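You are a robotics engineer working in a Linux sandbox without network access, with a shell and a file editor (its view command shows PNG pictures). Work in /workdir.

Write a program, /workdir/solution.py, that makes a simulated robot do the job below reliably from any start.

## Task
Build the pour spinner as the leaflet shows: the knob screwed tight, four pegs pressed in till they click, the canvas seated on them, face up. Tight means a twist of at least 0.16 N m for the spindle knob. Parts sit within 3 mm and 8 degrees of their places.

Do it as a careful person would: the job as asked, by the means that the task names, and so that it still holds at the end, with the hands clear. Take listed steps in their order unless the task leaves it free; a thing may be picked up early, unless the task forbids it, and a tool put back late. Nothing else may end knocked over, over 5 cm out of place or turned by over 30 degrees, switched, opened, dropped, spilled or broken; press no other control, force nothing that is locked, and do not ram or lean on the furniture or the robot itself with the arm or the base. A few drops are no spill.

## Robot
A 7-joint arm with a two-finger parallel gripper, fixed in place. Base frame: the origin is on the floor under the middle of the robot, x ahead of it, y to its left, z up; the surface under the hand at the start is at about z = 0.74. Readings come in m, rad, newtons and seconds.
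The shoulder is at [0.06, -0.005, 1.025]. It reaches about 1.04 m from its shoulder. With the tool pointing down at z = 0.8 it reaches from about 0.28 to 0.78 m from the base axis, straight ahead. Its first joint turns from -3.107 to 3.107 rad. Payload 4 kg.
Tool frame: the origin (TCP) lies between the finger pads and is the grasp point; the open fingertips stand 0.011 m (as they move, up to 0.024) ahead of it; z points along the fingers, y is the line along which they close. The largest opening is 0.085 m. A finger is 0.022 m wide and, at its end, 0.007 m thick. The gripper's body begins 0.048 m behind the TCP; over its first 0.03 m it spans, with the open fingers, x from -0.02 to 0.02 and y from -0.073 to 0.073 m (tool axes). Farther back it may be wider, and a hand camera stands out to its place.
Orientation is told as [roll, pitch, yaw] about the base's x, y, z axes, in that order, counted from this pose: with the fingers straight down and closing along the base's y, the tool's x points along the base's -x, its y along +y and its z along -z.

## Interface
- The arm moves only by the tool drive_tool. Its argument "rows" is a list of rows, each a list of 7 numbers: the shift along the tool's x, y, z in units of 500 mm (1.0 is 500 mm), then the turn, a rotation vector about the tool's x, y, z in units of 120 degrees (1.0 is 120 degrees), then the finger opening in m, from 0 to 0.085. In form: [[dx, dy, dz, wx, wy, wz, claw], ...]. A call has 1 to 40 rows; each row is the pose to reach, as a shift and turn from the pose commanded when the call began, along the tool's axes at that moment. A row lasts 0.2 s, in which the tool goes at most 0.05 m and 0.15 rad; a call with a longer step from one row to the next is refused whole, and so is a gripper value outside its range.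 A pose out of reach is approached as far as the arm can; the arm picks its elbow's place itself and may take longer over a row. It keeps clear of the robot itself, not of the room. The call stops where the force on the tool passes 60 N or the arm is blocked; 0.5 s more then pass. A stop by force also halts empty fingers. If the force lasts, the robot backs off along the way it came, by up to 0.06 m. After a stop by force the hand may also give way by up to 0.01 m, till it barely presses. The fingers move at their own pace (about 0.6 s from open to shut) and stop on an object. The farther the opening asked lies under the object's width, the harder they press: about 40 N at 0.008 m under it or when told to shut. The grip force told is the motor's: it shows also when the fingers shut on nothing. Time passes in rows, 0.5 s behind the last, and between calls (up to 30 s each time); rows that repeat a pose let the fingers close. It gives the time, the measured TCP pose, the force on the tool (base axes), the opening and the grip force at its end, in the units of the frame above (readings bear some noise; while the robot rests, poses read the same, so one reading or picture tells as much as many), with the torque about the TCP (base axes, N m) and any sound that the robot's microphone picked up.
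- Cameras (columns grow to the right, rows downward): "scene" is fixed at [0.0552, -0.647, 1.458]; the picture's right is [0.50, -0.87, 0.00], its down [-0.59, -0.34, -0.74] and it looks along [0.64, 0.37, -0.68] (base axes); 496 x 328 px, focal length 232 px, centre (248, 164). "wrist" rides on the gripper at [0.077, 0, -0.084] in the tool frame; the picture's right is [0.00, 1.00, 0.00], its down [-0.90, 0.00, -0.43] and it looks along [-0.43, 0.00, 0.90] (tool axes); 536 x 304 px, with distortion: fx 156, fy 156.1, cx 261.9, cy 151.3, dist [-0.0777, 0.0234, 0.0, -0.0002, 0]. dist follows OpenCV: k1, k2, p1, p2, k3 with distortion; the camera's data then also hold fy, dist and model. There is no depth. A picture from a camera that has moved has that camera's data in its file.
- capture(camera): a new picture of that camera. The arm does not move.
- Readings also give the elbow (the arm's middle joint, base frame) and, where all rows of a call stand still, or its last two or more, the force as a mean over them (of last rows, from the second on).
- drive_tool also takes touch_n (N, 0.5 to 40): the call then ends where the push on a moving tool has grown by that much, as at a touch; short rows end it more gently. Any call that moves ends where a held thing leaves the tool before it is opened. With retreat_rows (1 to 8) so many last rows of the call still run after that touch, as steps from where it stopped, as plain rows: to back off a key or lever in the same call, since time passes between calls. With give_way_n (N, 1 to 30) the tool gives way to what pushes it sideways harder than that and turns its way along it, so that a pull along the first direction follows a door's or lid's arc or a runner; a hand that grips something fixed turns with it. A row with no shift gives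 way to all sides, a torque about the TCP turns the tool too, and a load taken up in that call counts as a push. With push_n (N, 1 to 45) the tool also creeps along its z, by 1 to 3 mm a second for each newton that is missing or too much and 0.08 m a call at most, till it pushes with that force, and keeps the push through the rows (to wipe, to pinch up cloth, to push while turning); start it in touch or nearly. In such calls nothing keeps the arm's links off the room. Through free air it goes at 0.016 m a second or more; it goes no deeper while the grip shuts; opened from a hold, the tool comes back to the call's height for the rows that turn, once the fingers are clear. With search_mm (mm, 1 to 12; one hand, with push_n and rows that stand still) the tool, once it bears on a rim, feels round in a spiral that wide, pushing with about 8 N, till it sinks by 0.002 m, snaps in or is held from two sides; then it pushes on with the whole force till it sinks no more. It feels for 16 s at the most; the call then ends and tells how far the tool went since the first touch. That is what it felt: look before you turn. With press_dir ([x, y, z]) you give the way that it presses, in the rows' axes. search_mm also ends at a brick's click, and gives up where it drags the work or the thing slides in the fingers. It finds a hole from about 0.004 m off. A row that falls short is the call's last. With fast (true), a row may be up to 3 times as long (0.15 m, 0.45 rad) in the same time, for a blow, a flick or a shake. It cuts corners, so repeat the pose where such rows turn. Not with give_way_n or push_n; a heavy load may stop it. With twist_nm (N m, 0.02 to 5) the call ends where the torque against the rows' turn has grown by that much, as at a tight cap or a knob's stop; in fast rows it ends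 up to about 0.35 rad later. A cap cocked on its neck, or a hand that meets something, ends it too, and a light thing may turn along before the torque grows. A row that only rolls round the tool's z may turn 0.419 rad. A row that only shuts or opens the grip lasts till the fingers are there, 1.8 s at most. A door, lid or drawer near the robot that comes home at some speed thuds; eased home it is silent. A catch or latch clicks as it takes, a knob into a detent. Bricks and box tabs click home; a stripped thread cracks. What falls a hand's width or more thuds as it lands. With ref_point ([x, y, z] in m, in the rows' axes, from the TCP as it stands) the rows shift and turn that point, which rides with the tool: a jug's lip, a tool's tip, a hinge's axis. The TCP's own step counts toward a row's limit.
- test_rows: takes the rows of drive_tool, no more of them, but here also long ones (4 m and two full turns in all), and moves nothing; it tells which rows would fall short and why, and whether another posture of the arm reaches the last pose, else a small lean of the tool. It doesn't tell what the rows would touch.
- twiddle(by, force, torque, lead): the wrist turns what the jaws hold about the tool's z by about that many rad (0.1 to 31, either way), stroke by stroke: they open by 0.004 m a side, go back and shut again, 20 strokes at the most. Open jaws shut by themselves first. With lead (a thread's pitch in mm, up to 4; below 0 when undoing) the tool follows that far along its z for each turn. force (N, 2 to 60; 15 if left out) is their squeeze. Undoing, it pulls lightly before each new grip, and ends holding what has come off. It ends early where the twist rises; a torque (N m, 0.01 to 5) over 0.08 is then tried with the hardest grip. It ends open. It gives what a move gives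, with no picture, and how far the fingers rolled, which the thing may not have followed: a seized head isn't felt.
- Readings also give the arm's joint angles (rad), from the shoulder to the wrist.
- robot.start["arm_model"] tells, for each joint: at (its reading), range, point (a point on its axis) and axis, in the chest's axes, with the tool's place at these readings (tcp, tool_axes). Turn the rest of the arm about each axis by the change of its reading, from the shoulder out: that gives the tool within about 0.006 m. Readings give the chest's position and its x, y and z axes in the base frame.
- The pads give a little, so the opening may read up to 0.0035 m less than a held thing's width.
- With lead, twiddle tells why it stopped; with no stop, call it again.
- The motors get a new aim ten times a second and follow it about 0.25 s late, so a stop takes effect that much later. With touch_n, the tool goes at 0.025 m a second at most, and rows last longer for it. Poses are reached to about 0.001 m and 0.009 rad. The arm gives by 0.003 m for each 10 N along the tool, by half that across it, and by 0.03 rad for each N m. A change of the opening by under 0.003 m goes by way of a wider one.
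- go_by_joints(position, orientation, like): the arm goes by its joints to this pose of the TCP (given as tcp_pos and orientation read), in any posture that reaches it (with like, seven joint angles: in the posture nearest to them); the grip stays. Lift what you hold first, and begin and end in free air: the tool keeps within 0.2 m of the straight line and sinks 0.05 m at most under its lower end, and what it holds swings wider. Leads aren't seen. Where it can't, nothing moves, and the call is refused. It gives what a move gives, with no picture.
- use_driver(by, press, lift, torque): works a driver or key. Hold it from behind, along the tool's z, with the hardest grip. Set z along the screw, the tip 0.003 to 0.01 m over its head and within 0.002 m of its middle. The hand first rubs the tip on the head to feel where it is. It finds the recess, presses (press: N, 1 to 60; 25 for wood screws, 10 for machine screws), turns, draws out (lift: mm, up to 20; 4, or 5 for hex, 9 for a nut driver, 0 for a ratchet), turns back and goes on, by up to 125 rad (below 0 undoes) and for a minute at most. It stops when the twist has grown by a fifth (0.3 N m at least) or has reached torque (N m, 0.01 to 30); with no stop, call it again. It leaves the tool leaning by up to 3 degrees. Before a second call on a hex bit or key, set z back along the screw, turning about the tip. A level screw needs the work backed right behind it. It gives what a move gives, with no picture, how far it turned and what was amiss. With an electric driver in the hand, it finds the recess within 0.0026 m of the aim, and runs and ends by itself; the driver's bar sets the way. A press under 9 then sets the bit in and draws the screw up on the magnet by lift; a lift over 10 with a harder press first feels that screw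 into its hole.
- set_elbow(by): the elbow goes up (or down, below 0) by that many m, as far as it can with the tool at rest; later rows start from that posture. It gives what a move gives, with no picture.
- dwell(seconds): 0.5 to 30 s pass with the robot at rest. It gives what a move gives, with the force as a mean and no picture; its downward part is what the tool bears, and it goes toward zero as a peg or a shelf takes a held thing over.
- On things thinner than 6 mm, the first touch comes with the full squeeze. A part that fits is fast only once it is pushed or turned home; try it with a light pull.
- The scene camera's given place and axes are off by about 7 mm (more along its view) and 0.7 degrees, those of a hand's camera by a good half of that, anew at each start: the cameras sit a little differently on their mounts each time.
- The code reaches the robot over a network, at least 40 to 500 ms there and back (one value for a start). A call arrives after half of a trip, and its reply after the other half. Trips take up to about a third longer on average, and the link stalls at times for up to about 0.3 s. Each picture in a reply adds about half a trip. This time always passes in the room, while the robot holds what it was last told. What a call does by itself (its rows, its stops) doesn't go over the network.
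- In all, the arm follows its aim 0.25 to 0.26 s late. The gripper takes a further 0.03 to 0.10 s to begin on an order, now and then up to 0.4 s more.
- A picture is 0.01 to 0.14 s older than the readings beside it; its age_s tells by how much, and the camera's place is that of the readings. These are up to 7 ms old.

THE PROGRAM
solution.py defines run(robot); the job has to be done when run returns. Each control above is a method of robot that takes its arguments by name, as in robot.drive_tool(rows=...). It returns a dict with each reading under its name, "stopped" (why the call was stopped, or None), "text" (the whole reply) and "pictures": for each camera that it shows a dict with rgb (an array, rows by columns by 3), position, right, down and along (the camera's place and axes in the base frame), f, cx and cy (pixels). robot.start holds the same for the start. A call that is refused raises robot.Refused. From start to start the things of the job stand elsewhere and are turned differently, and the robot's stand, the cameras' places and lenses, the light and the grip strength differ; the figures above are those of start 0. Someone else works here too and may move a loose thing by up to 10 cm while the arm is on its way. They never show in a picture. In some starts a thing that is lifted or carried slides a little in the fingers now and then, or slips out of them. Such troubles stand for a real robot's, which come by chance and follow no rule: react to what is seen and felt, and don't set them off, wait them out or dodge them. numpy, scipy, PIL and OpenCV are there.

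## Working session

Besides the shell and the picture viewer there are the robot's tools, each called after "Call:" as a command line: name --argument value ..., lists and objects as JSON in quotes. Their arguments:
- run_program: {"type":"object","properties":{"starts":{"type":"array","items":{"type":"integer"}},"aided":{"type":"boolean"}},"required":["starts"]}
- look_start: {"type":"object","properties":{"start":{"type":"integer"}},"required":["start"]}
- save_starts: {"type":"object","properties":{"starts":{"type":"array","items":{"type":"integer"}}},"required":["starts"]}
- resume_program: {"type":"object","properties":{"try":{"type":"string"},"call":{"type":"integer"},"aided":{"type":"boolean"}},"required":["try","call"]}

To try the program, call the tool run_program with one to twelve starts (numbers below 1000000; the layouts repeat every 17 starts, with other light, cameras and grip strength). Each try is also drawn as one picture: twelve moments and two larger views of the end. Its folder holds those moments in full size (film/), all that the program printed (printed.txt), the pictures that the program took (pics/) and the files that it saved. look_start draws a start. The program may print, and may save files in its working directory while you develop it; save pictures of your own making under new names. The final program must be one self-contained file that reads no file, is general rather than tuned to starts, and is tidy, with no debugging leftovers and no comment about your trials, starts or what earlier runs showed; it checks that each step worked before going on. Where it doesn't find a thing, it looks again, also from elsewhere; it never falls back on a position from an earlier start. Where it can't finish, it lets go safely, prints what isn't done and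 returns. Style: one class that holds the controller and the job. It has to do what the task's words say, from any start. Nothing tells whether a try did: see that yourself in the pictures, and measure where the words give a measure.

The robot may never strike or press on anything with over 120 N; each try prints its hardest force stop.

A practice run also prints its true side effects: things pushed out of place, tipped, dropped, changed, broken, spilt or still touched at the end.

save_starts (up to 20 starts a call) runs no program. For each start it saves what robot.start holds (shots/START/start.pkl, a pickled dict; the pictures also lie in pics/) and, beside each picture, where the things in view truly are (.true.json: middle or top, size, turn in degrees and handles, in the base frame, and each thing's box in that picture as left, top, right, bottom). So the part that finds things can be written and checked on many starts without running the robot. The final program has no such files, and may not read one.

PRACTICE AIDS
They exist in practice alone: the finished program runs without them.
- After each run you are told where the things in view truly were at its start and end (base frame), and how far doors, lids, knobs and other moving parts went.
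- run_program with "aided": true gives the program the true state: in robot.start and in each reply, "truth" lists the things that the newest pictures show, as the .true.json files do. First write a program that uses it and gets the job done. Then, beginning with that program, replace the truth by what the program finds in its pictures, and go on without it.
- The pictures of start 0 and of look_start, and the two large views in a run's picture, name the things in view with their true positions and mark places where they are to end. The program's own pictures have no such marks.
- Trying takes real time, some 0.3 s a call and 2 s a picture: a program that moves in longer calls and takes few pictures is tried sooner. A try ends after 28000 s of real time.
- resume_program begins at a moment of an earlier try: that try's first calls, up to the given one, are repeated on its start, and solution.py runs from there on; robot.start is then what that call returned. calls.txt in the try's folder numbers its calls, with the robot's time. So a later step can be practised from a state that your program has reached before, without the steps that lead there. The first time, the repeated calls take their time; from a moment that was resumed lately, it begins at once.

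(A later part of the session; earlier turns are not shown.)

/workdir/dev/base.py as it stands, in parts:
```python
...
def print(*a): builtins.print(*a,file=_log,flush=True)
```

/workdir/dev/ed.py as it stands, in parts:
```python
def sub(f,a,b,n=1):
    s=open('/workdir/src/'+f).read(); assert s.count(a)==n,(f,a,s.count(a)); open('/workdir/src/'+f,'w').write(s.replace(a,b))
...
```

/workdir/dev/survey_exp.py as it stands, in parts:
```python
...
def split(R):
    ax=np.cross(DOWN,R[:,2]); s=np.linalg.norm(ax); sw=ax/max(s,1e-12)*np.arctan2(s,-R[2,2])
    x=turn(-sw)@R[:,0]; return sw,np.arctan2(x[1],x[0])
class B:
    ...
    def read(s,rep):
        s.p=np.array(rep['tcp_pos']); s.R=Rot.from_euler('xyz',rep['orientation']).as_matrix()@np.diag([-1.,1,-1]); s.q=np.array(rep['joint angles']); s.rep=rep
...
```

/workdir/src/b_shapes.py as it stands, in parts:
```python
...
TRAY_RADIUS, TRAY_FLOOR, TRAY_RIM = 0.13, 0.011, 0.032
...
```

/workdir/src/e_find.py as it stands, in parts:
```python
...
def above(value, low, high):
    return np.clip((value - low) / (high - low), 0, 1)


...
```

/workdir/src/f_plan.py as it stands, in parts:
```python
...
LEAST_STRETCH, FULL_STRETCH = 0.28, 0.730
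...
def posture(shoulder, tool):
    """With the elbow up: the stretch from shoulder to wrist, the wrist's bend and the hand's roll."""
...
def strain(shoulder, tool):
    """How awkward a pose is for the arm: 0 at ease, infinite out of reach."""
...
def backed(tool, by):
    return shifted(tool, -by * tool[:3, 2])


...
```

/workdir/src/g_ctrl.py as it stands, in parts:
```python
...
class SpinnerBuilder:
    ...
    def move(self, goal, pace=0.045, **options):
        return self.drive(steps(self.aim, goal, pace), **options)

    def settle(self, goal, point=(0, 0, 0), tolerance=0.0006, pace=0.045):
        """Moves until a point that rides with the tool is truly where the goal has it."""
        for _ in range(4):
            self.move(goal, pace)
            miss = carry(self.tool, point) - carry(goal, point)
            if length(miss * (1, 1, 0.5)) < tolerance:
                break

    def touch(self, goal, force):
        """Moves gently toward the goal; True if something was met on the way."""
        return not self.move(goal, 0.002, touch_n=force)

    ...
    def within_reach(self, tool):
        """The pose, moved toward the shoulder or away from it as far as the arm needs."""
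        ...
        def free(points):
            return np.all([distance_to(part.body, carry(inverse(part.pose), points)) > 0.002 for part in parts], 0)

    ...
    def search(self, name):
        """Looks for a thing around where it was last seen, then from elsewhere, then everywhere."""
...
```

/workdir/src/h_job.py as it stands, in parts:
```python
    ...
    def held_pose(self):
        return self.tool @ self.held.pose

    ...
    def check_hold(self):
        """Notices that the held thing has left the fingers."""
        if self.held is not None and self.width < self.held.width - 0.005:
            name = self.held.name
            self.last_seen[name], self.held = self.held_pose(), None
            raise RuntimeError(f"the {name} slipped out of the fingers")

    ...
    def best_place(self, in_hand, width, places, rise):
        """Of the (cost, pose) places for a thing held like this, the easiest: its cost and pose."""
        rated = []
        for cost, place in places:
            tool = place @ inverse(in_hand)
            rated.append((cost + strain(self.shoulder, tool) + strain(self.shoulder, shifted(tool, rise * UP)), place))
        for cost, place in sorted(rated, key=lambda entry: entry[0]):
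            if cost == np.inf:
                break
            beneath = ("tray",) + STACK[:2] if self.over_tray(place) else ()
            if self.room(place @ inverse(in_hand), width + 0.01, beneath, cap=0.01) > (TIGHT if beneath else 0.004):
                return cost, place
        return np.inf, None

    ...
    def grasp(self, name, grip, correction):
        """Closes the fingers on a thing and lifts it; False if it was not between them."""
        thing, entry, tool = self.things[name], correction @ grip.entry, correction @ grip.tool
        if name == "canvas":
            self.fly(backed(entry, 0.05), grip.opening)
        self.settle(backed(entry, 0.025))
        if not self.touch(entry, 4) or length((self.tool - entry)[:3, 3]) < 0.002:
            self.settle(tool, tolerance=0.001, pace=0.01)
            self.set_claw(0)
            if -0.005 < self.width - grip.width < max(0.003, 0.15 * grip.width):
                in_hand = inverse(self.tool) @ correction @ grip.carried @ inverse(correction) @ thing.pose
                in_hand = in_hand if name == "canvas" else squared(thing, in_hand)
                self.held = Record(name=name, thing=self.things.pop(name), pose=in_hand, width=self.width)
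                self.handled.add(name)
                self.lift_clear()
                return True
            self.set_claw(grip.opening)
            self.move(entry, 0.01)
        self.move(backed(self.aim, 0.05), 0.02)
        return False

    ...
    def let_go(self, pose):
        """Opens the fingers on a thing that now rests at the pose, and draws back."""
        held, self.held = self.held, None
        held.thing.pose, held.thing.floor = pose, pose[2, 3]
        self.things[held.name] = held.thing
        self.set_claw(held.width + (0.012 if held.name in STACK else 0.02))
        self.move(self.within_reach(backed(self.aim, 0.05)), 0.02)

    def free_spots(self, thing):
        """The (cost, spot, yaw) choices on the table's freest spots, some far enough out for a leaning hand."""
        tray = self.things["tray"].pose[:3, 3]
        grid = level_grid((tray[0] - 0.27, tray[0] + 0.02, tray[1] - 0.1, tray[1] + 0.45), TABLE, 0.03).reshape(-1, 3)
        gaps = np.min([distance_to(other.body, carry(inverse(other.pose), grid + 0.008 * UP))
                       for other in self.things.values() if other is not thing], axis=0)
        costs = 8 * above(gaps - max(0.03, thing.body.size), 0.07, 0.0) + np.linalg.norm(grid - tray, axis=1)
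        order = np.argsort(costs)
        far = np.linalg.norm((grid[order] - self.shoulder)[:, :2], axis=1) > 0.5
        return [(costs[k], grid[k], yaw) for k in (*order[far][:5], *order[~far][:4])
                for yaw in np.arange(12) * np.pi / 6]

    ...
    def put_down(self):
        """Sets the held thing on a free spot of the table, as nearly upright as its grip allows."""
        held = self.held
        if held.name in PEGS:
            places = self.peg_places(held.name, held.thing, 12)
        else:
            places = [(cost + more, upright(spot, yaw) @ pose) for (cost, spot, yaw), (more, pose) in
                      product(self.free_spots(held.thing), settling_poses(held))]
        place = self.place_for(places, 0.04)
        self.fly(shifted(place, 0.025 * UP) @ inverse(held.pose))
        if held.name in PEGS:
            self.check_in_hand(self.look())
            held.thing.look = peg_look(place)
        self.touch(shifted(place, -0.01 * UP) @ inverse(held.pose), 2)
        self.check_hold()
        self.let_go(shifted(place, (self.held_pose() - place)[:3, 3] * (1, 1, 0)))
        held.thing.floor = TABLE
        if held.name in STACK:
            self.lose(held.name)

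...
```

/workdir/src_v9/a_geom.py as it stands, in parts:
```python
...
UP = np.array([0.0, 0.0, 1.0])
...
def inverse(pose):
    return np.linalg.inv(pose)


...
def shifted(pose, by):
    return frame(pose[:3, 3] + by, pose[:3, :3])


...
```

```bash
cd /workdir; grep "grip\|grasp\|== [dm]\|confirm" runs/040_start14/log.txt | cut -c1-140 | head -50
```

```text
  grip peg 2 direct False cost 2.76 lean 64 open 0.032 posture [0.72 0.66 1.63] 
  grip peg 2 direct False cost 2.76 lean 64 open 0.032 posture [0.72 0.66 1.63] 
  confirm False sup 0.16/161 peg 2 true [0.828, -0.588, 0.75] err [-9.7 16.  17.5] tilt 0.0/83 
  grip peg 2 NONE 
== make_room peg 2 #38
== drag  #38
  grip peg 2 NONE 
== make_room peg 2 #57
== drag  #57
  grip peg 2 NONE 
== make_room peg 2 #77
== drag  #77
  grip peg 2 NONE 
== make_room peg 2 #92
== drag  #92
  grip peg 2 NONE 
== make_room peg 2 #133
== drag  #133
  grip peg 2 NONE 
== make_room peg 2 #149
== drag  #149
  grip peg 2 NONE 
== make_room peg 2 #162
== drag  #162
  grip peg 2 NONE 
== make_room peg 2 #178
== drag  #178
  grip peg 2 NONE 
== make_room peg 2 #213
  grip peg 2 NONE 
== make_room peg 2 #242
== drag  #242
  grip peg 2 NONE 
== make_room peg 2 #276
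  grip peg 2 NONE 
== make_room peg 2 #304
== drag  #304
  grip peg 2 NONE 
== make_room peg 2 #342
== drag  #342
```

```bash
cd /workdir; sed -n '/put_down  #61/,/search peg 4 #68/p;/put_down  #100/,/search peg 4 #107/p' runs/040_start2/log.txt | cut -c1-200; sed -n '/put_down  #81/,/search peg 3 #89/p' runs/040_start8/log.txt | cut -c1-200; python - <<'EOF'
import re,glob
for f in sorted(glob.glob('runs/03[2-8]*/log.txt')+glob.glob('runs/040*/log.txt')):
    L=[l.rstrip() for l in open(f) if not l.startswith('    #')]
    for i,l in enumerate(L):
        if l.startswith('== put_down') and 'w 0.01' in L[i-1] and float(L[i-1].split()[3])>0.013:
            seg=L[i:i+14]; ih=[x for x in seg if 'in hand' in x and 'peg' in x]
            if not ih or not any('let go tilt 0' in x for x in seg): continue
            c=next((x for x in seg if 'confirm' in x),''); g=[x for x in L[:i] if x.startswith('  grip')][-1]
            print(f[5:17],re.search(r'lean \d+',g)[0],re.sub(r'\[.*true \[.*?\]','',ih[0]),next(x for x in seg if 'touch' in x),'->',c[10:16],c[-10:])
EOF
```

```text
== put_down  #61
    #62 drive 15  [0.5078, 0.1109, 0.7978] F [0.7, -0.1, -0.5]  w 0.0158 t 131.1  
  look v18 #63 
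  prior         [-10.6   0.   34.6] peg 4 true [0.522, 0.12, 0.793] err [-0.1 -1.  -0.6] tilt 0.1/1
  in hand sup 0.72/120 [-10.3   0.3  34.4] peg 4 true [0.522, 0.12, 0.793] err [ 0.1 -1.4 -0.2] tilt 0.0/1 
    #64 drive 18 {'touch_n': 2} [0.5069, 0.1107, 0.7722] F [0.3, -0.6, 0.6] [-0.03, 0.01, -0.01] w 0.0158 t 134.9 stopped in row 15: the force on the tool changed by as much as was ask 
  touch True z -0.0004 
    #65 drive 1  [0.5059, 0.1107, 0.772] F [0.5, -1.0, 0.0]  w 0.0357 t 136.1  
    #66 drive 3  [0.5246, 0.0909, 0.8078] F [0.1, 0.8, -0.1]  w 0.0357 t 138.1  
  let go tilt 0 
  grip peg 4 direct True cost 0.00 lean 0 open 0.025 posture [0.49 0.74 0.01] 
    #67 drive 8  [0.5214, 0.1187, 0.871] F [0.8, 0.7, 0.1]  w 0.0256 t 141.9  
  look v19 #68 
  confirm False sup 0.03/131 peg 4 true [0.437, 0.123, 0.75] err [84.  -4.5 17.5] tilt 0.0/83 
== search peg 4 #68
== put_down  #100
    #101 drive 19  [0.5043, 0.1104, 0.7972] F [0.5, 0.2, 0.0]  w 0.0158 t 215.0  
  look v26 #102 
  prior         [-9.6  0.  34.7] peg 4 true [0.519, 0.119, 0.794] err [ 0.1 -0.1 -1.5] tilt 0.2/0
  in hand sup 0.68/129 [-9.1  0.4 34.4] peg 4 true [0.519, 0.119, 0.794] err [ 0.2 -0.5 -1. ] tilt 0.4/0 
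    #103 drive 18 {'touch_n': 2} [0.5059, 0.1112, 0.7699] F [0.1, 0.2, 0.4] [-0.01, 0.01, 0.0] w 0.0158 t 218.9 stopped in row 16: the force on the tool changed by as much as was ask 
  touch True z -0.0018 
    #104 drive 1  [0.5059, 0.1112, 0.7699] F [-0.5, -0.5, -0.2]  w 0.0356 t 219.9  
    #105 drive 3  [0.5255, 0.0925, 0.8068] F [0.1, -0.4, 0.8]  w 0.0356 t 221.2  
  let go tilt 0 
  grip peg 4 direct True cost 0.00 lean 0 open 0.025 posture [0.49 0.74 0.01] 
    #106 drive 8  [0.5214, 0.1181, 0.8698] F [0.3, -0.2, 1.0]  w 0.0253 t 224.9  
  look v27 #107 
  confirm False sup 0.13/132 peg 4 true [0.527, 0.107, 0.75] err [-6.  12.2 17.5] tilt 0.0/83 
== search peg 4 #107
== put_down  #81
    #82 drive 13  [0.3514, -0.4029, 0.7989] F [-0.1, -1.4, 0.2]  w 0.0156 t 184.0  
  look v30 #83 
  prior         [10.   0.  35.5] peg 3 true [0.351, -0.421, 0.795] err [ 0.3  0.9 -1.7] tilt 0.1/1
  in hand sup 0.57/93 [ 9.1  0.1 34.7] peg 3 true [0.351, -0.421, 0.795] err [ 0.4  0.9 -0.5] tilt 0.3/1 
    #84 drive 19 {'touch_n': 2} [0.3516, -0.4031, 0.7846] F [-0.2, -0.7, 0.0] [0.02, 0.02, -0.01] w 0.0156 t 186.8 stopped in row 10: the force on the tool changed by as much as was ask 
  touch True z 0.0126 
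    #85 drive 1  [0.3515, -0.403, 0.7845] F [0.4, -1.1, 0.4]  w 0.0352 t 187.8  
    #86 drive 3  [0.3528, -0.3681, 0.8208] F [-0.8, 0.2, -0.5]  w 0.0352 t 189.0  
  let go tilt 0 
  grip peg 3 direct True cost 0.00 lean 0 open 0.025 posture [ 0.52  0.81 -0.08] 
    #87 drive 20  [0.3512, -0.4137, 0.8709] F [-0.5, 0.2, 0.7]  w 0.0251 t 194.1  
    #88 drive 3  [0.3522, -0.4199, 0.8713] F [-0.2, 0.2, -0.2]  w 0.0251 t 195.3  
  look v31 #89 
  confirm False sup 0.20/132 peg 3 true [0.351, -0.426, 0.75] err [ 0.7  5.6 17.5] tilt 0.0/83 
== search peg 3 #89
033_start148 lean 20   in hand sup 0.71/196  err [-1.  -0.5 -0.9] tilt 0.9/1   touch True z -0.0000 -> True s tilt 0.0/0
033_start149 lean 40   in hand sup 0.40/98  err [8.3 4.5 1.3] tilt 0.3/40   touch True z -0.0030 -> False  ilt 0.0/83
033_start149 lean 20   in hand sup 0.80/184  err [-0.6 -0.8  1.1] tilt 0.6/0   touch True z 0.0018 -> True s tilt 0.0/0
033_start149 lean 40   in hand sup 0.68/128  err [ 0.2 -0.9  0.2] tilt 0.3/1   touch True z 0.0009 -> True s tilt 0.0/0
033_start150 lean 30   in hand sup 0.69/147  err [-0.5  0.5  0.5] tilt 0.0/0   touch True z 0.0007 -> True s tilt 0.0/0
033_start150 lean 30   in hand sup 0.72/147  err [-0.  -0.2  1.1] tilt 0.3/1   touch True z 0.0008 -> True s tilt 0.0/0
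033_start153 lean 40   in hand sup 0.62/92  err [ 0.   0.3 -0.1] tilt 0.6/1   touch True z -0.0001 -> True s tilt 0.0/0
033_start154 lean 40   in hand sup 0.70/89  err [ 0.5 -0.3  0.5] tilt 0.1/3   touch True z 0.0003 -> True s tilt 0.0/0
035_start102 lean 40   in hand sup 0.80/130  err [ 0.6 -0.9  0.6] tilt 0.7/1   touch True z 0.0002 -> True s tilt 0.0/0
035_start5/l lean 40   in hand sup 0.66/94  err [ 0.1 -0.2 -0.2] tilt 0.1/1   touch True z 0.0004 -> True s tilt 0.0/0
036_start5/l lean 40   in hand sup 0.54/96  err [ 0.9 -0.9  0.1] tilt 0.5/0   touch True z 0.0004 -> False  tilt 0.0/0
036_start5/l lean 20   in hand sup 0.74/179  err [-1.8 -0.4  2.1] tilt 0.3/1   touch True z 0.0019 -> True s tilt 0.0/0
036_start6/l lean 40   in hand sup 0.71/132  err [ 0.7 -0.1  1.3] tilt 0.8/1   touch True z 0.0012 -> True s tilt 0.0/0
037_start158 lean 30   in hand sup 0.69/156  err [ 0.3 -1.1  0.5] tilt 0.4/1   touch True z 0.0006 -> True s tilt 0.0/0
037_start159 lean 20   in hand sup 0.74/175  err [-1.3 -0.2 -0. ] tilt 0.1/0   touch True z -0.0000 -> True s tilt 0.0/0
037_start166 lean 40   in hand sup 0.72/124  err [-0.8 -0.4 -0.4] tilt 0.0/1   touch True z -0.0004 -> True s tilt 0.0/0
037_start167 lean 40   in hand sup 0.75/127  err [-0.7  0.  -0.6] tilt 0.4/1   touch True z -0.0003 -> True s tilt 0.0/0
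037_start167 lean 30   in hand sup 0.74/151  err [-0.5  0.4 -1.3] tilt 0.5/0   touch True z -0.0013 -> True s tilt 0.0/0
037_start168 lean 40   in hand sup 0.73/92  err [ 0.6 -0.7  0.6] tilt 0.5/1   touch True z 0.0004 -> True s tilt 0.0/0
038_start169 lean 30   in hand sup 0.75/153  err [-0.4 -0.6 -1.8] tilt 0.1/1   touch True z -0.0012 -> True s tilt 0.0/0
038_start170 lean 40   in hand sup 0.72/121  err [-0.7  0.4  1.3] tilt 0.9/0   touch True z 0.0013 -> True s tilt 0.0/0
038_start176 lean 40   in hand sup 0.77/91  err [0.2 0.4 0.6] tilt 0.3/0   touch True z 0.0007 -> True s tilt 0.0/0
038_start183 lean 40   in hand sup 0.68/124  err [ 0.  -0.7  1.6] tilt 1.3/1   touch True z 0.0019 -> True s tilt 0.0/0
038_start184 lean 30   in hand sup 0.72/145  err [-0.2  0.   0. ] tilt 0.1/1   touch True z -0.0002 -> True s tilt 0.0/0
040_start1/l lean 40   in hand sup 0.77/121  err [-0.6  0.8  0.1] tilt 0.4/1   touch True z -0.0002 -> True s tilt 0.0/0
040_start15/ lean 40   in hand sup 0.66/90  err [ 0.6 -0.1  0. ] tilt 0.4/1   touch True z 0.0005 -> True s tilt 0.0/0
040_start2/l lean 40   in hand sup 0.72/120  err [ 0.1 -1.4 -0.2] tilt 0.0/1   touch True z -0.0004 -> False  ilt 0.0/83
040_start2/l lean 40   in hand sup 0.68/129  err [ 0.2 -0.5 -1. ] tilt 0.4/0   touch True z -0.0018 -> False  ilt 0.0/83
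040_start2/l lean 40   in hand sup 0.68/92  err [ 0.4 -0.2  0.3] tilt 0.5/1   touch True z 0.0006 -> True s tilt 0.0/0
040_start3/l lean 30   in hand sup 0.69/148  err [-0.5 -0.1 -0.4] tilt 0.2/1   touch True z 0.0000 -> True s tilt 0.0/0
040_start8/l lean 40   in hand sup 0.57/93  err [ 0.4  0.9 -0.5] tilt 0.3/1   touch True z 0.0126 -> False  ilt 0.0/83
040_start8/l lean 30   in hand sup 0.70/147  err [0.  0.7 1.5] tilt 1.9/0   touch True z 0.0009 -> True s tilt 0.0/0
040_start9/l lean 30   in hand sup 0.74/148  err [-0.   0.3 -0.1] tilt 0.2/0   touch True z -0.0001 -> True s tilt 0.0/0
```

```bash
cd /workdir; cat > /tmp/e5.py <<'EOF'
exec(open('/workdir/dev/ed.py').read())
sub('h_job.py','''        self.move(self.within_reach(backed(self.aim, 0.05)), 0.02)
''','''        self.move(backed(self.aim, 0.05), 0.02)
''')
sub('h_job.py','''            rated.append((cost + strain(self.shoulder, tool) + strain(self.shoulder, shifted(tool, rise * UP)), place))
''','''            cost += strain(self.shoulder, tool)
            if cost < np.inf:
                cramped = posture(self.shoulder, backed(tool, 0.05))[0] < LEAST_STRETCH
                rated.append((cost + strain(self.shoulder, shifted(tool, rise * UP)) + 3 * cramped, place))
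''')
sub('h_job.py','''        costs = 8 * above(gaps - max(0.03, thing.body.size), 0.07, 0.0) + np.linalg.norm(grid - tray, axis=1)
        order = np.argsort(costs)
''','''        away = np.linalg.norm(grid - tray, axis=1)
        costs = 8 * np.maximum(0, 1 - (gaps - max(0.03, thing.body.size)) / 0.07) + away
        order = np.array([k for k in np.argsort(costs) if away[k] > TRAY_RADIUS and gaps[k] > 0.7 * thing.body.size])
''')
sub('h_job.py','''        self.touch(shifted(place, -0.01 * UP) @ inverse(held.pose), 2)
        self.check_hold()
''','''        for force in (2, 3):
            if (self.held_pose() - place)[2, 3] > 0.004:
                self.touch(shifted(place, -0.01 * UP) @ inverse(held.pose), force)
        self.check_hold()
''')
EOF
python /tmp/e5.py; sed -n '/def free_spots/,/def peg_places/p' src/h_job.py; sed -n '/stack bearing #22/,/stack hub/p' runs/038_start176/log.txt | grep -v "look v" | cut -c1-190 | head -90
```

```text
    def free_spots(self, thing):
        """The (cost, spot, yaw) choices on the table's freest spots, some far enough out for a leaning hand."""
        tray = self.things["tray"].pose[:3, 3]
        grid = level_grid((tray[0] - 0.27, tray[0] + 0.02, tray[1] - 0.1, tray[1] + 0.45), TABLE, 0.03).reshape(-1, 3)
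        gaps = np.min([distance_to(other.body, carry(inverse(other.pose), grid + 0.008 * UP))
                       for other in self.things.values() if other is not thing], axis=0)
        away = np.linalg.norm(grid - tray, axis=1)
        costs = 8 * np.maximum(0, 1 - (gaps - max(0.03, thing.body.size)) / 0.07) + away
        order = np.array([k for k in np.argsort(costs) if away[k] > TRAY_RADIUS and gaps[k] > 0.7 * thing.body.size])
        far = np.linalg.norm((grid[order] - self.shoulder)[:, :2], axis=1) > 0.5
        return [(costs[k], grid[k], yaw) for k in (*order[far][:5], *order[~far][:4])
                for yaw in np.arange(12) * np.pi / 6]

    def peg_places(self, name, peg, reluctance):
== stack bearing #22
  grip bearing direct True cost 0.21 lean 8 open 0.052 posture [0.67 1.01 0.12] 
    #23 drive 20  [0.7607, -0.0736, 0.8254] F [-0.2, 0.2, 0.4]  w 0.0525 t 47.0  
  confirm True sup 0.83/288 bearing true [0.768, -0.074, 0.745] err [ 0.4 -0.7  0.5] tilt 0.0/0 
    #25 drive 1  [0.7656, -0.0733, 0.796] F [0.5, -0.7, 1.4]  w 0.0525 t 48.0  
    #26 drive 1  [0.7632, -0.0753, 0.7909] F [1.1, -0.9, 1.0]  w 0.0521 t 48.9  
    #27 drive 1  [0.763, -0.0752, 0.7904] F [0.7, 0.0, -0.1]  w 0.0525 t 49.7  
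    #28 drive 1  [0.7632, -0.075, 0.7894] F [0.3, -0.3, 0.8]  w 0.0525 t 50.5  
    #29 drive 13 {'touch_n': 4} [0.7662, -0.0752, 0.7657] F [0.2, 0.5, 0.2] [-0.01, -0.03, 0.04] w 0.0523 t 53.8  
  touch False 
    #30 drive 1  [0.7664, -0.0748, 0.7671] F [0.3, -0.1, 0.5]  w 0.0524 t 54.6  
    #31 drive 1  [0.7664, -0.0749, 0.7671] F [0.3, 0.3, -0.3]  w 0.034 t 55.8  
    #32 drive 3  [0.7672, -0.0743, 0.8057] F [0.1, 0.9, -0.7]  w 0.0 t 57.1  
PRINT the bearing slipped out of the fingers; trying again
== stack bearing #32
== search bearing #32
    #33 drive 5  [0.7091, -0.0665, 0.9321] F [0.1, -0.4, 0.3]  w 0.0851 t 59.5  
    #35 drive 10  [0.7232, -0.0957, 0.9378] F [-0.5, 0.1, -0.3]  w 0.0851 t 63.2  
  fallen bearing S 0.57 floor 0.000 bearing true [0.766, -0.075, 0.745] err [ 1.  -0.2  0.5] tilt 0.0/0 [4s]
  grip bearing direct True cost 0.21 lean 8 open 0.052 posture [0.67 1.   0.12] 
    #37 drive 11  [0.7547, -0.0763, 0.8243] F [-0.3, -0.4, -0.4]  w 0.0526 t 70.8  
  confirm True sup 0.83/293 bearing true [0.766, -0.075, 0.745] err [ 0.7 -0.5  0.5] tilt 0.0/0 
    #39 drive 1  [0.7622, -0.0768, 0.7919] F [0.2, 0.2, -1.3]  w 0.0526 t 72.0  
    #40 drive 1  [0.7627, -0.0752, 0.7923] F [0.7, 0.2, -0.5]  w 0.0526 t 72.9  
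    #41 drive 1  [0.7613, -0.0751, 0.7906] F [-0.5, -0.3, -0.3]  w 0.0526 t 73.7  
    #42 drive 13 {'touch_n': 4} [0.7642, -0.0751, 0.7675] F [-0.4, -1.1, -0.5] [-0.02, 0.03, 0.02] w 0.0526 t 76.9  
  touch False 
    #43 drive 1  [0.7652, -0.0751, 0.7661] F [0.2, -0.2, 0.2]  w 0.0526 t 77.7  
    #44 drive 1  [0.7654, -0.0748, 0.7676] F [0.2, -0.8, 2.1]  w 0.0331 t 79.0  
    #45 drive 3  [0.7655, -0.075, 0.8089] F [-0.6, 0.1, 0.1]  w 0.0331 t 80.3  
  grasp True w 0.0331 
    #46 drive 9  [0.6724, -0.3189, 0.8722] F [-0.6, 0.7, -0.8]  w 0.0329 t 82.8  
  prior         [-2.5  0.  27. ] bearing true [0.694, -0.294, 0.761] err [-20.5 -25.5  89.1] tilt 0.3/159
  in hand sup 0.13/320 [-2.5  0.  27. ] bearing true [0.694, -0.294, 0.761] err [-20.5 -25.5  89.1] tilt 0.3/159 
  spindle sup 0.74/740 [ 0.6716 -0.3206] tray true [0.671, -0.32, 0.785] err [ 0.6 -0.6  0. ] tilt 0.0/0 
    #48 drive 1  [0.6729, -0.3188, 0.8699] F [-1.0, 0.7, -1.2]  w 0.0 t 84.0 stopped in row 1: the held thing left the tool; the commanded pose is  
    #49 drive 1  [0.6709, -0.3199, 0.8631] F [0.2, -0.1, 0.3]  w 0.0 t 84.8  
    #50 drive 20 {'touch_n': 5} [0.6716, -0.32, 0.855] F [-0.2, -0.3, 1.1] [0.01, 0.05, 0.01] w 0.0 t 87.0 stopped in row 8: the force on the tool changed by as much as was aske 
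  touch True z 0.0874 
PRINT the bearing slipped out of the fingers; trying again
== stack bearing #50
== search bearing #50
    #51 drive 4  [0.6472, -0.3055, 0.9387] F [0.0, 0.2, -0.8]  w 0.0852 t 89.3  
    #53 drive 10  [0.62, -0.3251, 0.9358] F [-0.8, 0.0, 0.0]  w 0.0852 t 92.2  
  fallen bearing S 0.48 floor 0.009 bearing true [0.694, -0.294, 0.761] err [ 0.   0.3 -1.9] tilt 16.9/159 
    #55 drive 18  [0.6471, -0.2775, 0.9367] F [0.0, -0.4, -0.6]  w 0.0852 t 100.3  
  fallen bearing S 0.47 floor 0.010 bearing true [0.694, -0.294, 0.761] err [-0.   0.1 -1. ] tilt 18.2/159 [4s]
  grip bearing direct False cost 0.85 lean 2 open 0.052 posture [0.69 1.23 1.24] 
    #57 drive 20  [0.6916, -0.2931, 0.8702] F [1.4, -0.3, -0.1]  w 0.0523 t 110.3  
    #58 drive 1  [0.6929, -0.2922, 0.8372] F [0.2, 0.2, 0.4]  w 0.0523 t 111.8  
  confirm True sup 0.90/287 bearing true [0.694, -0.294, 0.761] err [-0.1 -0.7 -1. ] tilt 18.2/159 
    #60 drive 1  [0.6946, -0.2942, 0.8037] F [-1.5, 0.3, -0.9]  w 0.0523 t 113.0  
    #61 drive 1  [0.6937, -0.2929, 0.802] F [0.8, 0.2, 0.5]  w 0.0523 t 114.6  
    #62 drive 1  [0.6924, -0.2942, 0.8009] F [-0.5, -0.2, -0.1]  w 0.0523 t 115.5  
    #63 drive 1  [0.6924, -0.2945, 0.8014] F [-0.2, -0.5, -0.5]  w 0.0523 t 116.3  
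    #64 drive 13 {'touch_n': 4} [0.6933, -0.2941, 0.7761] F [-0.3, 0.6, 0.8] [-0.01, 0.01, 0.0] w 0.0523 t 119.5  
  touch False 
    #65 drive 1  [0.6929, -0.2945, 0.7775] F [-0.1, 1.0, 0.0]  w 0.0523 t 120.3  
    #66 drive 1  [0.6929, -0.2945, 0.7775] F [0.6, 0.5, -0.7]  w 0.0347 t 121.4  
    #67 drive 3  [0.6929, -0.2944, 0.8169] F [0.2, 0.1, 0.0]  w 0.0 t 122.8  
PRINT the bearing slipped out of the fingers; trying again
== stack bearing #67
== search bearing #67
    #68 drive 13  [0.6653, -0.2851, 0.9398] F [-0.2, -0.1, 0.6]  w 0.0851 t 126.1  
    #70 drive 10  [0.6421, -0.3003, 0.9367] F [0.5, 0.3, 0.5]  w 0.0851 t 128.9  
  fallen bearing S 0.50 floor 0.012 bearing true [0.695, -0.295, 0.761] err [0.4 0.5 0.6] tilt 15.8/159 [3s]
    #72 drive 18  [0.6643, -0.252, 0.9355] F [0.9, -0.5, 0.4]  w 0.0851 t 136.6  
  fallen bearing S 0.50 floor 0.010 bearing true [0.695, -0.295, 0.761] err [ 0.1  0.5 -0.9] tilt 15.8/159 [4s]
  grip bearing direct False cost 0.84 lean 3 open 0.052 posture [0.69 1.18 1.22] 
    #74 drive 20  [0.6936, -0.2902, 0.8694] F [-0.1, 0.2, 0.9]  w 0.0527 t 147.0  
    #75 drive 1  [0.6937, -0.2936, 0.8373] F [-0.6, -0.4, -0.4]  w 0.0527 t 148.6  
  confirm True sup 0.86/291 bearing true [0.695, -0.295, 0.761] err [-0.1 -0.6 -0.9] tilt 15.8/159 
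    #77 drive 1  [0.6946, -0.2951, 0.8052] F [0.1, -0.4, 0.3]  w 0.0527 t 149.7  
    #78 drive 1  [0.6924, -0.2931, 0.7998] F [-0.2, 0.1, 0.4]  w 0.0527 t 150.6  
    #79 drive 1  [0.6927, -0.2943, 0.8004] F [-0.3, 1.1, -0.2]  w 0.0527 t 151.4  
    #80 drive 1  [0.6928, -0.2946, 0.8012] F [-0.1, -0.7, 0.1]  w 0.0527 t 153.0  
    #81 drive 13 {'touch_n': 4} [0.6934, -0.2943, 0.7767] F [-0.8, 0.2, -0.4] [0.03, 0.01, 0.02] w 0.0527 t 156.2  
  touch False 
    #82 drive 1  [0.6935, -0.2944, 0.7771] F [-0.1, 0.0, 0.7]  w 0.0527 t 157.1  
    #83 drive 1  [0.6945, -0.2959, 0.7766] F [0.3, 0.4, 0.2]  w 0.0527 t 157.9  
    #84 drive 1  [0.6946, -0.2957, 0.7767] F [-0.7, -0.2, -0.7]  w 0.0349 t 158.9  
    #85 drive 3  [0.6953, -0.297, 0.8177] F [0.4, -0.7, -0.6]  w 0.0349 t 160.3  
  grasp True w 0.0349 
== put_down  #85
    #86 drive 12  [0.6385, 0.1198, 0.7899] F [0.0, 0.6, -1.2]  w 0.0349 t 163.8  
    #87 drive 18 {'touch_n': 2} [0.636, 0.1203, 0.7652] F [-0.1, 0.5, 0.6] [0.01, -0.01, -0.01] w 0.0349 t 167.3 stopped in row 14: the force on the tool changed by as much as was ask 
  touch True z 0.0038 
    #88 drive 1  [0.636, 0.1203, 0.7652] F [-0.8, 0.0, -0.4]  w 0.0469 t 168.3  
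    #89 drive 3  [0.6234, 0.119, 0.8143] F [-0.1, -0.7, -0.9]  w 0.0469 t 169.6  
  let go tilt 0 
```

```bash
cd /workdir; cat > /tmp/e6.py <<'EOF'
exec(open('/workdir/dev/ed.py').read())
sub('h_job.py','''        order = np.array([k for k in np.argsort(costs) if away[k] > TRAY_RADIUS and gaps[k] > 0.7 * thing.body.size])
''','''        free = np.flatnonzero((away > TRAY_RADIUS) & (gaps > 0.7 * thing.body.size))
        order = free[np.argsort(costs[free])]
''')
sub('g_ctrl.py','''            self.move(goal, pace)
            miss =''','''            self.move(goal, pace)
            self.check_hold()
            miss =''')
EOF
python /tmp/e6.py; dev/mk; rm -rf runs/0[0-2]*/calls.pkl; df -h /workdir | tail -1
```

```text
2115 solution.py
/dev/vda        252G  4.8G   77G   6% /
```

Call:
run_program --starts '[201,218,174,175,177,179,180,186,188,190,198,199]' --aided true

```text
start 201: the program ran to its end; ended at 775 s after 322 calls; force stops 0; side effects: none; picture: runs/041_start201/film.png
truly, at the start (base frame, m): ball bearing middle [0.717, -0.108, 0.745], turned -166.0 degrees; hub disc middle [0.616, 0.045, 0.747], turned 96.0 degrees; blue spinner arm middle [0.449, 0.089, 0.747], turned 40.0 degrees; orange spinner arm middle [0.565, -0.05, 0.747], turned -25.0 degrees; square canvas middle [0.608, -0.697, 0.788], turned -116.0 degrees; canvas peg middle [0.454, -0.384, 0.767], turned 139.0 degrees; canvas peg middle [0.696, -0.547, 0.75], turned 170.0 degrees; canvas peg middle [0.485, -0.561, 0.767], turned -150.0 degrees; canvas peg middle [0.818, -0.57, 0.767], turned -133.0 degrees; spindle knob middle [0.635, -0.149, 0.749], turned -69.0 degrees; spinner base middle [0.621, -0.32, 0.785], turned -90.0 degrees; peg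 rack middle [0.611, -0.501, 0.748], turned -88.0 degrees
truly, at the end (base frame, m): blue spinner arm middle [0.621, -0.32, 0.802], turned -89.0 degrees; orange spinner arm middle [0.621, -0.32, 0.802], turned 1.0 degrees; square canvas middle [0.623, -0.319, 0.854], turned -134.0 degrees; spinner base middle [0.621, -0.32, 0.785], turned -90.0 degrees; peg rack middle [0.611, -0.501, 0.748], turned -88.0 degrees; pour spinner leaflet middle [0.879, -0.313, 0.873], turned -94.0 degrees
The pour spinner is built.

start 218: the program ran to its end; ended at 755 s after 327 calls; force stops 0; side effects: none; picture: runs/041_start218/film.png
truly, at the start (base frame, m): ball bearing middle [0.717, -0.108, 0.745], turned -166.0 degrees; hub disc middle [0.616, 0.045, 0.747], turned 96.0 degrees; blue spinner arm middle [0.449, 0.089, 0.747], turned 40.0 degrees; orange spinner arm middle [0.565, -0.05, 0.747], turned -25.0 degrees; square canvas middle [0.608, -0.698, 0.788], turned -116.0 degrees; canvas peg middle [0.454, -0.384, 0.767], turned 139.0 degrees; canvas peg middle [0.696, -0.547, 0.75], turned 170.0 degrees; canvas peg middle [0.485, -0.561, 0.767], turned -150.0 degrees; canvas peg middle [0.818, -0.571, 0.767], turned -133.0 degrees; spindle knob middle [0.635, -0.149, 0.749], turned -69.0 degrees; spinner base middle [0.621, -0.32, 0.785], turned -90.0 degrees
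truly, at the end (base frame, m): blue spinner arm middle [0.621, -0.32, 0.802], turned -94.0 degrees; orange spinner arm middle [0.621, -0.32, 0.802], turned -5.0 degrees; square canvas middle [0.621, -0.32, 0.854], turned -139.0 degrees; spinner base middle [0.621, -0.32, 0.785], turned -90.0 degrees; pour spinner leaflet middle [0.879, -0.313, 0.873], turned -94.0 degrees; peg rack middle [0.611, -0.501, 0.748], turned -88.0 degrees
The pour spinner is built.

start 174: the program ran to its end; ended at 964 s after 357 calls; force stops 0; side effects: none; picture: runs/041_start174/film.png
truly, at the start (base frame, m): ball bearing middle [0.84, 0.095, 0.745], turned -86.0 degrees; hub disc middle [0.653, -0.128, 0.747], turned -88.0 degrees; brass collar middle [0.575, 0.015, 0.745], turned -152.0 degrees; blue spinner arm middle [0.612, -0.048, 0.747], turned 169.0 degrees; orange spinner arm middle [0.426, -0.119, 0.747], turned 63.0 degrees; square canvas middle [0.636, -0.603, 0.788], turned -94.0 degrees; canvas peg middle [0.422, -0.517, 0.767], turned 179.0 degrees; canvas peg middle [0.399, -0.288, 0.767], turned -52.0 degrees; canvas peg middle [0.365, -0.414, 0.767], turned -97.0 degrees; canvas peg middle [0.598, -0.483, 0.767], turned -55.0 degrees; spindle knob middle [0.744, 0.07, 0.749], turned 11.0 degrees; spinner base middle [0.621, -0.32, 0.785], turned -90.0 degrees; peg rack middle [0.606, -0.51, 0.748], turned -90.0 degrees; pour spinner leaflet middle [0.873, -0.26, 0.873], turned -87.0 degrees
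truly, at the end (base frame, m): blue spinner arm middle [0.619, -0.32, 0.802], turned 90.0 degrees; orange spinner arm middle [0.619, -0.32, 0.802], turned 2.0 degrees; square canvas middle [0.619, -0.32, 0.854], turned -135.0 degrees; spinner base middle [0.62, -0.32, 0.785], turned -90.0 degrees; pour spinner leaflet middle [0.873, -0.26, 0.873], turned -87.0 degrees; peg rack middle [0.606, -0.51, 0.748], turned -90.0 degrees; canvas rest middle [0.636, -0.603, 0.76], turned -94.0 degrees
the hub did not go onto the spindle; trying again
The pour spinner is built.

start 175: the program ran to its end; ended at 693 s after 314 calls; force stops 0; side effects: none; picture: runs/041_start175/film.png
truly, at the start (base frame, m): ball bearing middle [0.593, 0.428, 0.745], turned 144.0 degrees; hub disc middle [0.685, 0.263, 0.747], turned -155.0 degrees; brass collar middle [0.367, 0.07, 0.745], turned 21.0 degrees; blue spinner arm middle [0.62, 0.119, 0.747], turned -7.0 degrees; orange spinner arm middle [0.5, 0.289, 0.747], turned 14.0 degrees; square canvas middle [0.743, -0.431, 0.788], turned -76.0 degrees; canvas peg middle [0.649, -0.251, 0.75], turned 151.0 degrees; canvas peg middle [0.55, -0.372, 0.767], turned -34.0 degrees; canvas peg middle [0.761, -0.242, 0.767], turned -59.0 degrees; canvas peg middle [0.425, -0.102, 0.767], turned -39.0 degrees; spindle knob middle [0.425, 0.128, 0.749], turned -161.0 degrees; spinner base middle [0.621, -0.07, 0.785], turned -90.0 degrees
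truly, at the end (base frame, m): blue spinner arm middle [0.621, -0.07, 0.802], turned -90.0 degrees; orange spinner arm middle [0.621, -0.07, 0.802], turned -1.0 degrees; square canvas middle [0.621, -0.069, 0.854], turned -135.0 degrees; spinner base middle [0.621, -0.07, 0.785], turned -90.0 degrees; pour spinner leaflet middle [0.895, -0.06, 0.873], turned -91.0 degrees; peg rack middle [0.6, -0.3, 0.748], turned -86.0 degrees
The pour spinner is built.

start 177: the program ran to its end; ended at 572 s after 256 calls; force stops 0; side effects: none; picture: runs/041_start177/film.png
truly, at the start (base frame, m): ball bearing middle [0.891, 0.057, 0.745], turned -1.0 degrees; hub disc middle [0.443, 0.219, 0.747], turned -23.0 degrees; brass collar middle [0.539, 0.002, 0.745], turned 11.0 degrees; blue spinner arm middle [0.344, 0.123, 0.747], turned -107.0 degrees; orange spinner arm middle [0.552, 0.092, 0.747], turned -27.0 degrees; square canvas middle [0.639, -0.495, 0.788], turned -74.0 degrees; canvas peg middle [0.42, -0.295, 0.767], turned 78.0 degrees; canvas peg middle [0.438, -0.196, 0.767], turned -10.0 degrees; canvas peg middle [0.428, -0.241, 0.767], turned 1.0 degrees; canvas peg middle [0.377, -0.249, 0.767], turned 109.0 degrees; spindle knob middle [0.63, 0.293, 0.749], turned 32.0 degrees
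truly, at the end (base frame, m): blue spinner arm middle [0.622, -0.17, 0.802], turned 89.0 degrees; orange spinner arm middle [0.621, -0.17, 0.802], turned -1.0 degrees; square canvas middle [0.622, -0.169, 0.854], turned -136.0 degrees; spinner base middle [0.621, -0.17, 0.785], turned -90.0 degrees; peg rack middle [0.606, -0.36, 0.748], turned -90.0 degrees; pour spinner leaflet middle [0.87, -0.276, 0.873], turned -91.0 degrees; canvas rest middle [0.639, -0.495, 0.76], turned -74.0 degrees
The pour spinner is built.

start 179: the program ran to its end; ended at 709 s after 312 calls; force stops 0; side effects: none; picture: runs/041_start179/film.png
truly, at the start (base frame, m): ball bearing middle [0.394, -0.194, 0.745], turned -40.0 degrees; hub disc middle [0.571, 0.075, 0.747], turned -136.0 degrees; brass collar middle [0.704, -0.04, 0.745], turned 85.0 degrees; blue spinner arm middle [0.587, -0.095, 0.747], turned -3.0 degrees; orange spinner arm middle [0.385, 0.007, 0.747], turned 81.0 degrees; square canvas middle [0.599, -0.578, 0.788], turned -79.0 degrees; canvas peg middle [0.408, -0.544, 0.767], turned -18.0 degrees; canvas peg middle [0.448, -0.193, 0.767], turned 86.0 degrees; canvas peg middle [0.353, -0.39, 0.767], turned 64.0 degrees; canvas peg middle [0.729, -0.528, 0.767], turned -147.0 degrees; spindle knob middle [0.593, -0.003, 0.749], turned 165.0 degrees; peg rack middle [0.606, -0.46, 0.748], turned -90.0 degrees; canvas rest middle [0.599, -0.578, 0.76], turned -79.0 degrees; spinner base middle [0.621, -0.27, 0.785], turned -90.0 degrees
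truly, at the end (base frame, m): blue spinner arm middle [0.621, -0.27, 0.802], turned -96.0 degrees; orange spinner arm middle [0.621, -0.27, 0.802], turned -7.0 degrees; square canvas middle [0.621, -0.269, 0.854], turned -142.0 degrees; spinner base middle [0.621, -0.27, 0.785], turned -90.0 degrees; peg rack middle [0.606, -0.46, 0.748], turned -90.0 degrees; pour spinner leaflet middle [0.892, -0.332, 0.873], turned -91.0 degrees; canvas rest middle [0.599, -0.578, 0.76], turned -79.0 degrees
The pour spinner is built.

start 180: the program ran to its end; ended at 592 s after 270 calls; force stops 0; side effects: none; picture: runs/041_start180/film.png
truly, at the start (base frame, m): ball bearing middle [0.475, 0.1, 0.745], turned 141.0 degrees; hub disc middle [0.583, 0.268, 0.747], turned -112.0 degrees; brass collar middle [0.44, 0.292, 0.745], turned 116.0 degrees; blue spinner arm middle [0.652, 0.144, 0.747], turned -8.0 degrees; orange spinner arm middle [0.728, 0.219, 0.747], turned -167.0 degrees; square canvas middle [0.564, -0.44, 0.788], turned -72.0 degrees; canvas peg middle [0.747, -0.264, 0.767], turned -42.0 degrees; canvas peg middle [0.824, -0.313, 0.767], turned 143.0 degrees; canvas peg middle [0.694, -0.319, 0.767], turned 169.0 degrees; canvas peg middle [0.454, -0.199, 0.767], turned 131.0 degrees; spindle knob middle [0.47, 0.186, 0.749], turned 72.0 degrees; peg rack middle [0.606, -0.26, 0.748], turned -90.0 degrees; canvas rest middle [0.564, -0.44, 0.76], turned -72.0 degrees; spinner base middle [0.621, -0.07, 0.785], turned -90.0 degrees
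truly, at the end (base frame, m): blue spinner arm middle [0.621, -0.07, 0.802], turned -91.0 degrees; orange spinner arm middle [0.621, -0.07, 0.802], turned -180.0 degrees; square canvas middle [0.62, -0.07, 0.854], turned -136.0 degrees; spinner base middle [0.621, -0.07, 0.785], turned -90.0 degrees; peg rack middle [0.606, -0.26, 0.748], turned -90.0 degrees; pour spinner leaflet middle [0.882, -0.063, 0.873], turned -89.0 degrees
The pour spinner is built.

start 186: the program ran to its end; ended at 690 s after 280 calls; force stops 0; side effects: none; picture: runs/041_start186/film.png
truly, at the start (base frame, m): ball bearing middle [0.689, 0.08, 0.745], turned 143.0 degrees; hub disc middle [0.769, -0.018, 0.747], turned 65.0 degrees; brass collar middle [0.547, 0.107, 0.745], turned 163.0 degrees; blue spinner arm middle [0.406, 0.018, 0.747], turned -144.0 degrees; orange spinner arm middle [0.79, 0.272, 0.747], turned 174.0 degrees; square canvas middle [0.716, -0.541, 0.788], turned -107.0 degrees; canvas peg middle [0.429, -0.427, 0.767], turned -124.0 degrees; canvas peg middle [0.393, -0.295, 0.767], turned -152.0 degrees; canvas peg middle [0.503, -0.167, 0.767], turned 156.0 degrees; canvas peg middle [0.485, -0.281, 0.767], turned -166.0 degrees; spindle knob middle [0.553, 0.022, 0.749], turned -95.0 degrees; peg rack middle [0.656, -0.41, 0.748], turned -90.0 degrees; spinner base middle [0.671, -0.22, 0.785], turned -90.0 degrees
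truly, at the end (base frame, m): blue spinner arm middle [0.671, -0.22, 0.802], turned 93.0 degrees; orange spinner arm middle [0.671, -0.22, 0.802], turned -179.0 degrees; square canvas middle [0.671, -0.22, 0.854], turned -133.0 degrees; spinner base middle [0.671, -0.22, 0.785], turned -90.0 degrees; peg rack middle [0.656, -0.41, 0.748], turned -90.0 degrees; pour spinner leaflet middle [0.932, -0.203, 0.873], turned -87.0 degrees; canvas rest middle [0.716, -0.541, 0.76], turned -107.0 degrees
The pour spinner is built.

start 188: the program ran to its end; ended at 664 s after 293 calls; force stops 0; side effects: none; picture: runs/041_start188/film.png
truly, at the start (base frame, m): ball bearing middle [0.474, -0.147, 0.745], turned -57.0 degrees; hub disc middle [0.348, -0.086, 0.747], turned 93.0 degrees; brass collar middle [0.657, -0.133, 0.745], turned -20.0 degrees; blue spinner arm middle [0.611, -0.191, 0.747], turned -1.0 degrees; orange spinner arm middle [0.641, -0.011, 0.747], turned 80.0 degrees; square canvas middle [0.672, -0.743, 0.788], turned -97.0 degrees; canvas peg middle [0.393, -0.524, 0.767], turned 2.0 degrees; canvas peg middle [0.696, -0.623, 0.767], turned -118.0 degrees; canvas peg middle [0.338, -0.574, 0.767], turned -3.0 degrees; canvas peg middle [0.362, -0.431, 0.767], turned -117.0 degrees; spindle knob middle [0.717, -0.037, 0.749], turned 9.0 degrees; spinner base middle [0.621, -0.37, 0.785], turned -90.0 degrees
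truly, at the end (base frame, m): hub disc middle [0.621, -0.37, 0.788], turned 151.0 degrees; blue spinner arm middle [0.621, -0.37, 0.802], turned -90.0 degrees; orange spinner arm middle [0.621, -0.37, 0.802], turned -1.0 degrees; square canvas middle [0.622, -0.37, 0.853], turned -136.0 degrees; canvas peg middle [0.549, -0.369, 0.828], turned 14.0 degrees; spinner base middle [0.621, -0.37, 0.785], turned -90.0 degrees; pour spinner leaflet middle [0.869, -0.402, 0.873], turned -90.0 degrees; peg rack middle [0.606, -0.56, 0.748], turned -90.0 degrees
The pour spinner is built.

start 190: the program ran to its end; ended at 1285 s after 599 calls; force stops 0; side effects: none; picture: runs/041_start190/film.png
truly, at the start (base frame, m): ball bearing middle [0.738, 0.09, 0.745], turned -31.0 degrees; hub disc middle [0.659, 0.054, 0.747], turned -111.0 degrees; brass collar middle [0.497, -0.188, 0.745], turned 148.0 degrees; blue spinner arm middle [0.511, -0.061, 0.747], turned -47.0 degrees; orange spinner arm middle [0.68, -0.151, 0.747], turned -150.0 degrees; square canvas middle [0.694, -0.736, 0.788], turned -88.0 degrees; canvas peg middle [0.443, -0.493, 0.767], turned -70.0 degrees; canvas peg middle [0.433, -0.444, 0.767], turned 71.0 degrees; canvas peg middle [0.42, -0.569, 0.767], turned 69.0 degrees; canvas peg middle [0.721, -0.62, 0.767], turned 159.0 degrees; spindle knob middle [0.662, -0.054, 0.749], turned -112.0 degrees; spinner base middle [0.621, -0.37, 0.785], turned -90.0 degrees; peg rack middle [0.606, -0.56, 0.748], turned -90.0 degrees; pour spinner leaflet middle [0.893, -0.33, 0.873], turned -91.0 degrees
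truly, at the end (base frame, m): blue spinner arm middle [0.621, -0.37, 0.802], turned -90.0 degrees; orange spinner arm middle [0.622, -0.37, 0.802], turned -179.0 degrees; square canvas middle [0.62, -0.372, 0.853], turned -135.0 degrees; spinner base middle [0.621, -0.37, 0.785], turned -90.0 degrees; peg rack middle [0.606, -0.56, 0.748], turned -90.0 degrees; pour spinner leaflet middle [0.893, -0.33, 0.873], turned -91.0 degrees
the canvas is not down in the middle of the pegs; trying again
the canvas is not down in the middle of the pegs; trying again
The pour spinner is built.

start 198: the program ran to its end; ended at 575 s after 275 calls; force stops 0; side effects: none; picture: runs/041_start198/film.png
truly, at the start (base frame, m): ball bearing middle [0.492, -0.127, 0.745], turned -37.0 degrees; hub disc middle [0.616, -0.041, 0.747], turned -166.0 degrees; brass collar middle [0.487, -0.012, 0.745], turned 155.0 degrees; blue spinner arm middle [0.653, -0.176, 0.747], turned 25.0 degrees; orange spinner arm middle [0.533, 0.074, 0.747], turned 149.0 degrees; square canvas middle [0.601, -0.71, 0.788], turned -119.0 degrees; canvas peg middle [0.339, -0.487, 0.767], turned -76.0 degrees; canvas peg middle [0.405, -0.452, 0.767], turned -2.0 degrees; canvas peg middle [0.418, -0.306, 0.767], turned -122.0 degrees; canvas peg middle [0.738, -0.603, 0.767], turned -153.0 degrees; spindle knob middle [0.381, -0.249, 0.749], turned 63.0 degrees; spinner base middle [0.621, -0.37, 0.785], turned -90.0 degrees; pour spinner leaflet middle [0.89, -0.37, 0.873], turned -90.0 degrees
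truly, at the end (base frame, m): blue spinner arm middle [0.621, -0.37, 0.802], turned -85.0 degrees; orange spinner arm middle [0.621, -0.37, 0.802], turned -176.0 degrees; square canvas middle [0.621, -0.371, 0.854], turned -131.0 degrees; spinner base middle [0.621, -0.37, 0.785], turned -90.0 degrees; pour spinner leaflet middle [0.89, -0.37, 0.873], turned -90.0 degrees; peg rack middle [0.606, -0.56, 0.748], turned -90.0 degrees
The pour spinner is built.

start 199: the program ran to its end; ended at 849 s after 396 calls; force stops 0; side effects: none; picture: runs/041_start199/film.png
truly, at the start (base frame, m): ball bearing middle [0.756, -0.001, 0.745], turned 88.0 degrees; hub disc middle [0.715, -0.086, 0.747], turned -143.0 degrees; brass collar middle [0.6, -0.135, 0.745], turned 56.0 degrees; blue spinner arm middle [0.428, -0.157, 0.747], turned 71.0 degrees; orange spinner arm middle [0.602, 0.016, 0.747], turned -116.0 degrees; square canvas middle [0.781, -0.654, 0.788], turned -100.0 degrees; canvas peg middle [0.485, -0.355, 0.767], turned 164.0 degrees; canvas peg middle [0.463, -0.289, 0.767], turned -70.0 degrees; canvas peg middle [0.434, -0.484, 0.767], turned 26.0 degrees; canvas peg middle [0.722, -0.538, 0.774], turned -92.0 degrees; spindle knob middle [0.672, 0.188, 0.749], turned -172.0 degrees; spinner base middle [0.671, -0.32, 0.785], turned -90.0 degrees; peg rack middle [0.647, -0.535, 0.748], turned -92.0 degrees
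truly, at the end (base frame, m): hub disc middle [0.671, -0.32, 0.788], turned -147.0 degrees; blue spinner arm middle [0.671, -0.32, 0.802], turned 92.0 degrees; orange spinner arm middle [0.671, -0.32, 0.802], turned -180.0 degrees; square canvas middle [0.671, -0.32, 0.854], turned -44.0 degrees; canvas peg middle [0.673, -0.39, 0.828], turned 48.0 degrees; spinner base middle [0.671, -0.32, 0.785], turned -90.0 degrees; pour spinner leaflet middle [0.939, -0.295, 0.873], turned -89.0 degrees; peg rack middle [0.647, -0.535, 0.748], turned -92.0 degrees
the hub slipped out of the fingers; trying again
the collar slipped out of the fingers; trying again
The pour spinner is built.
```

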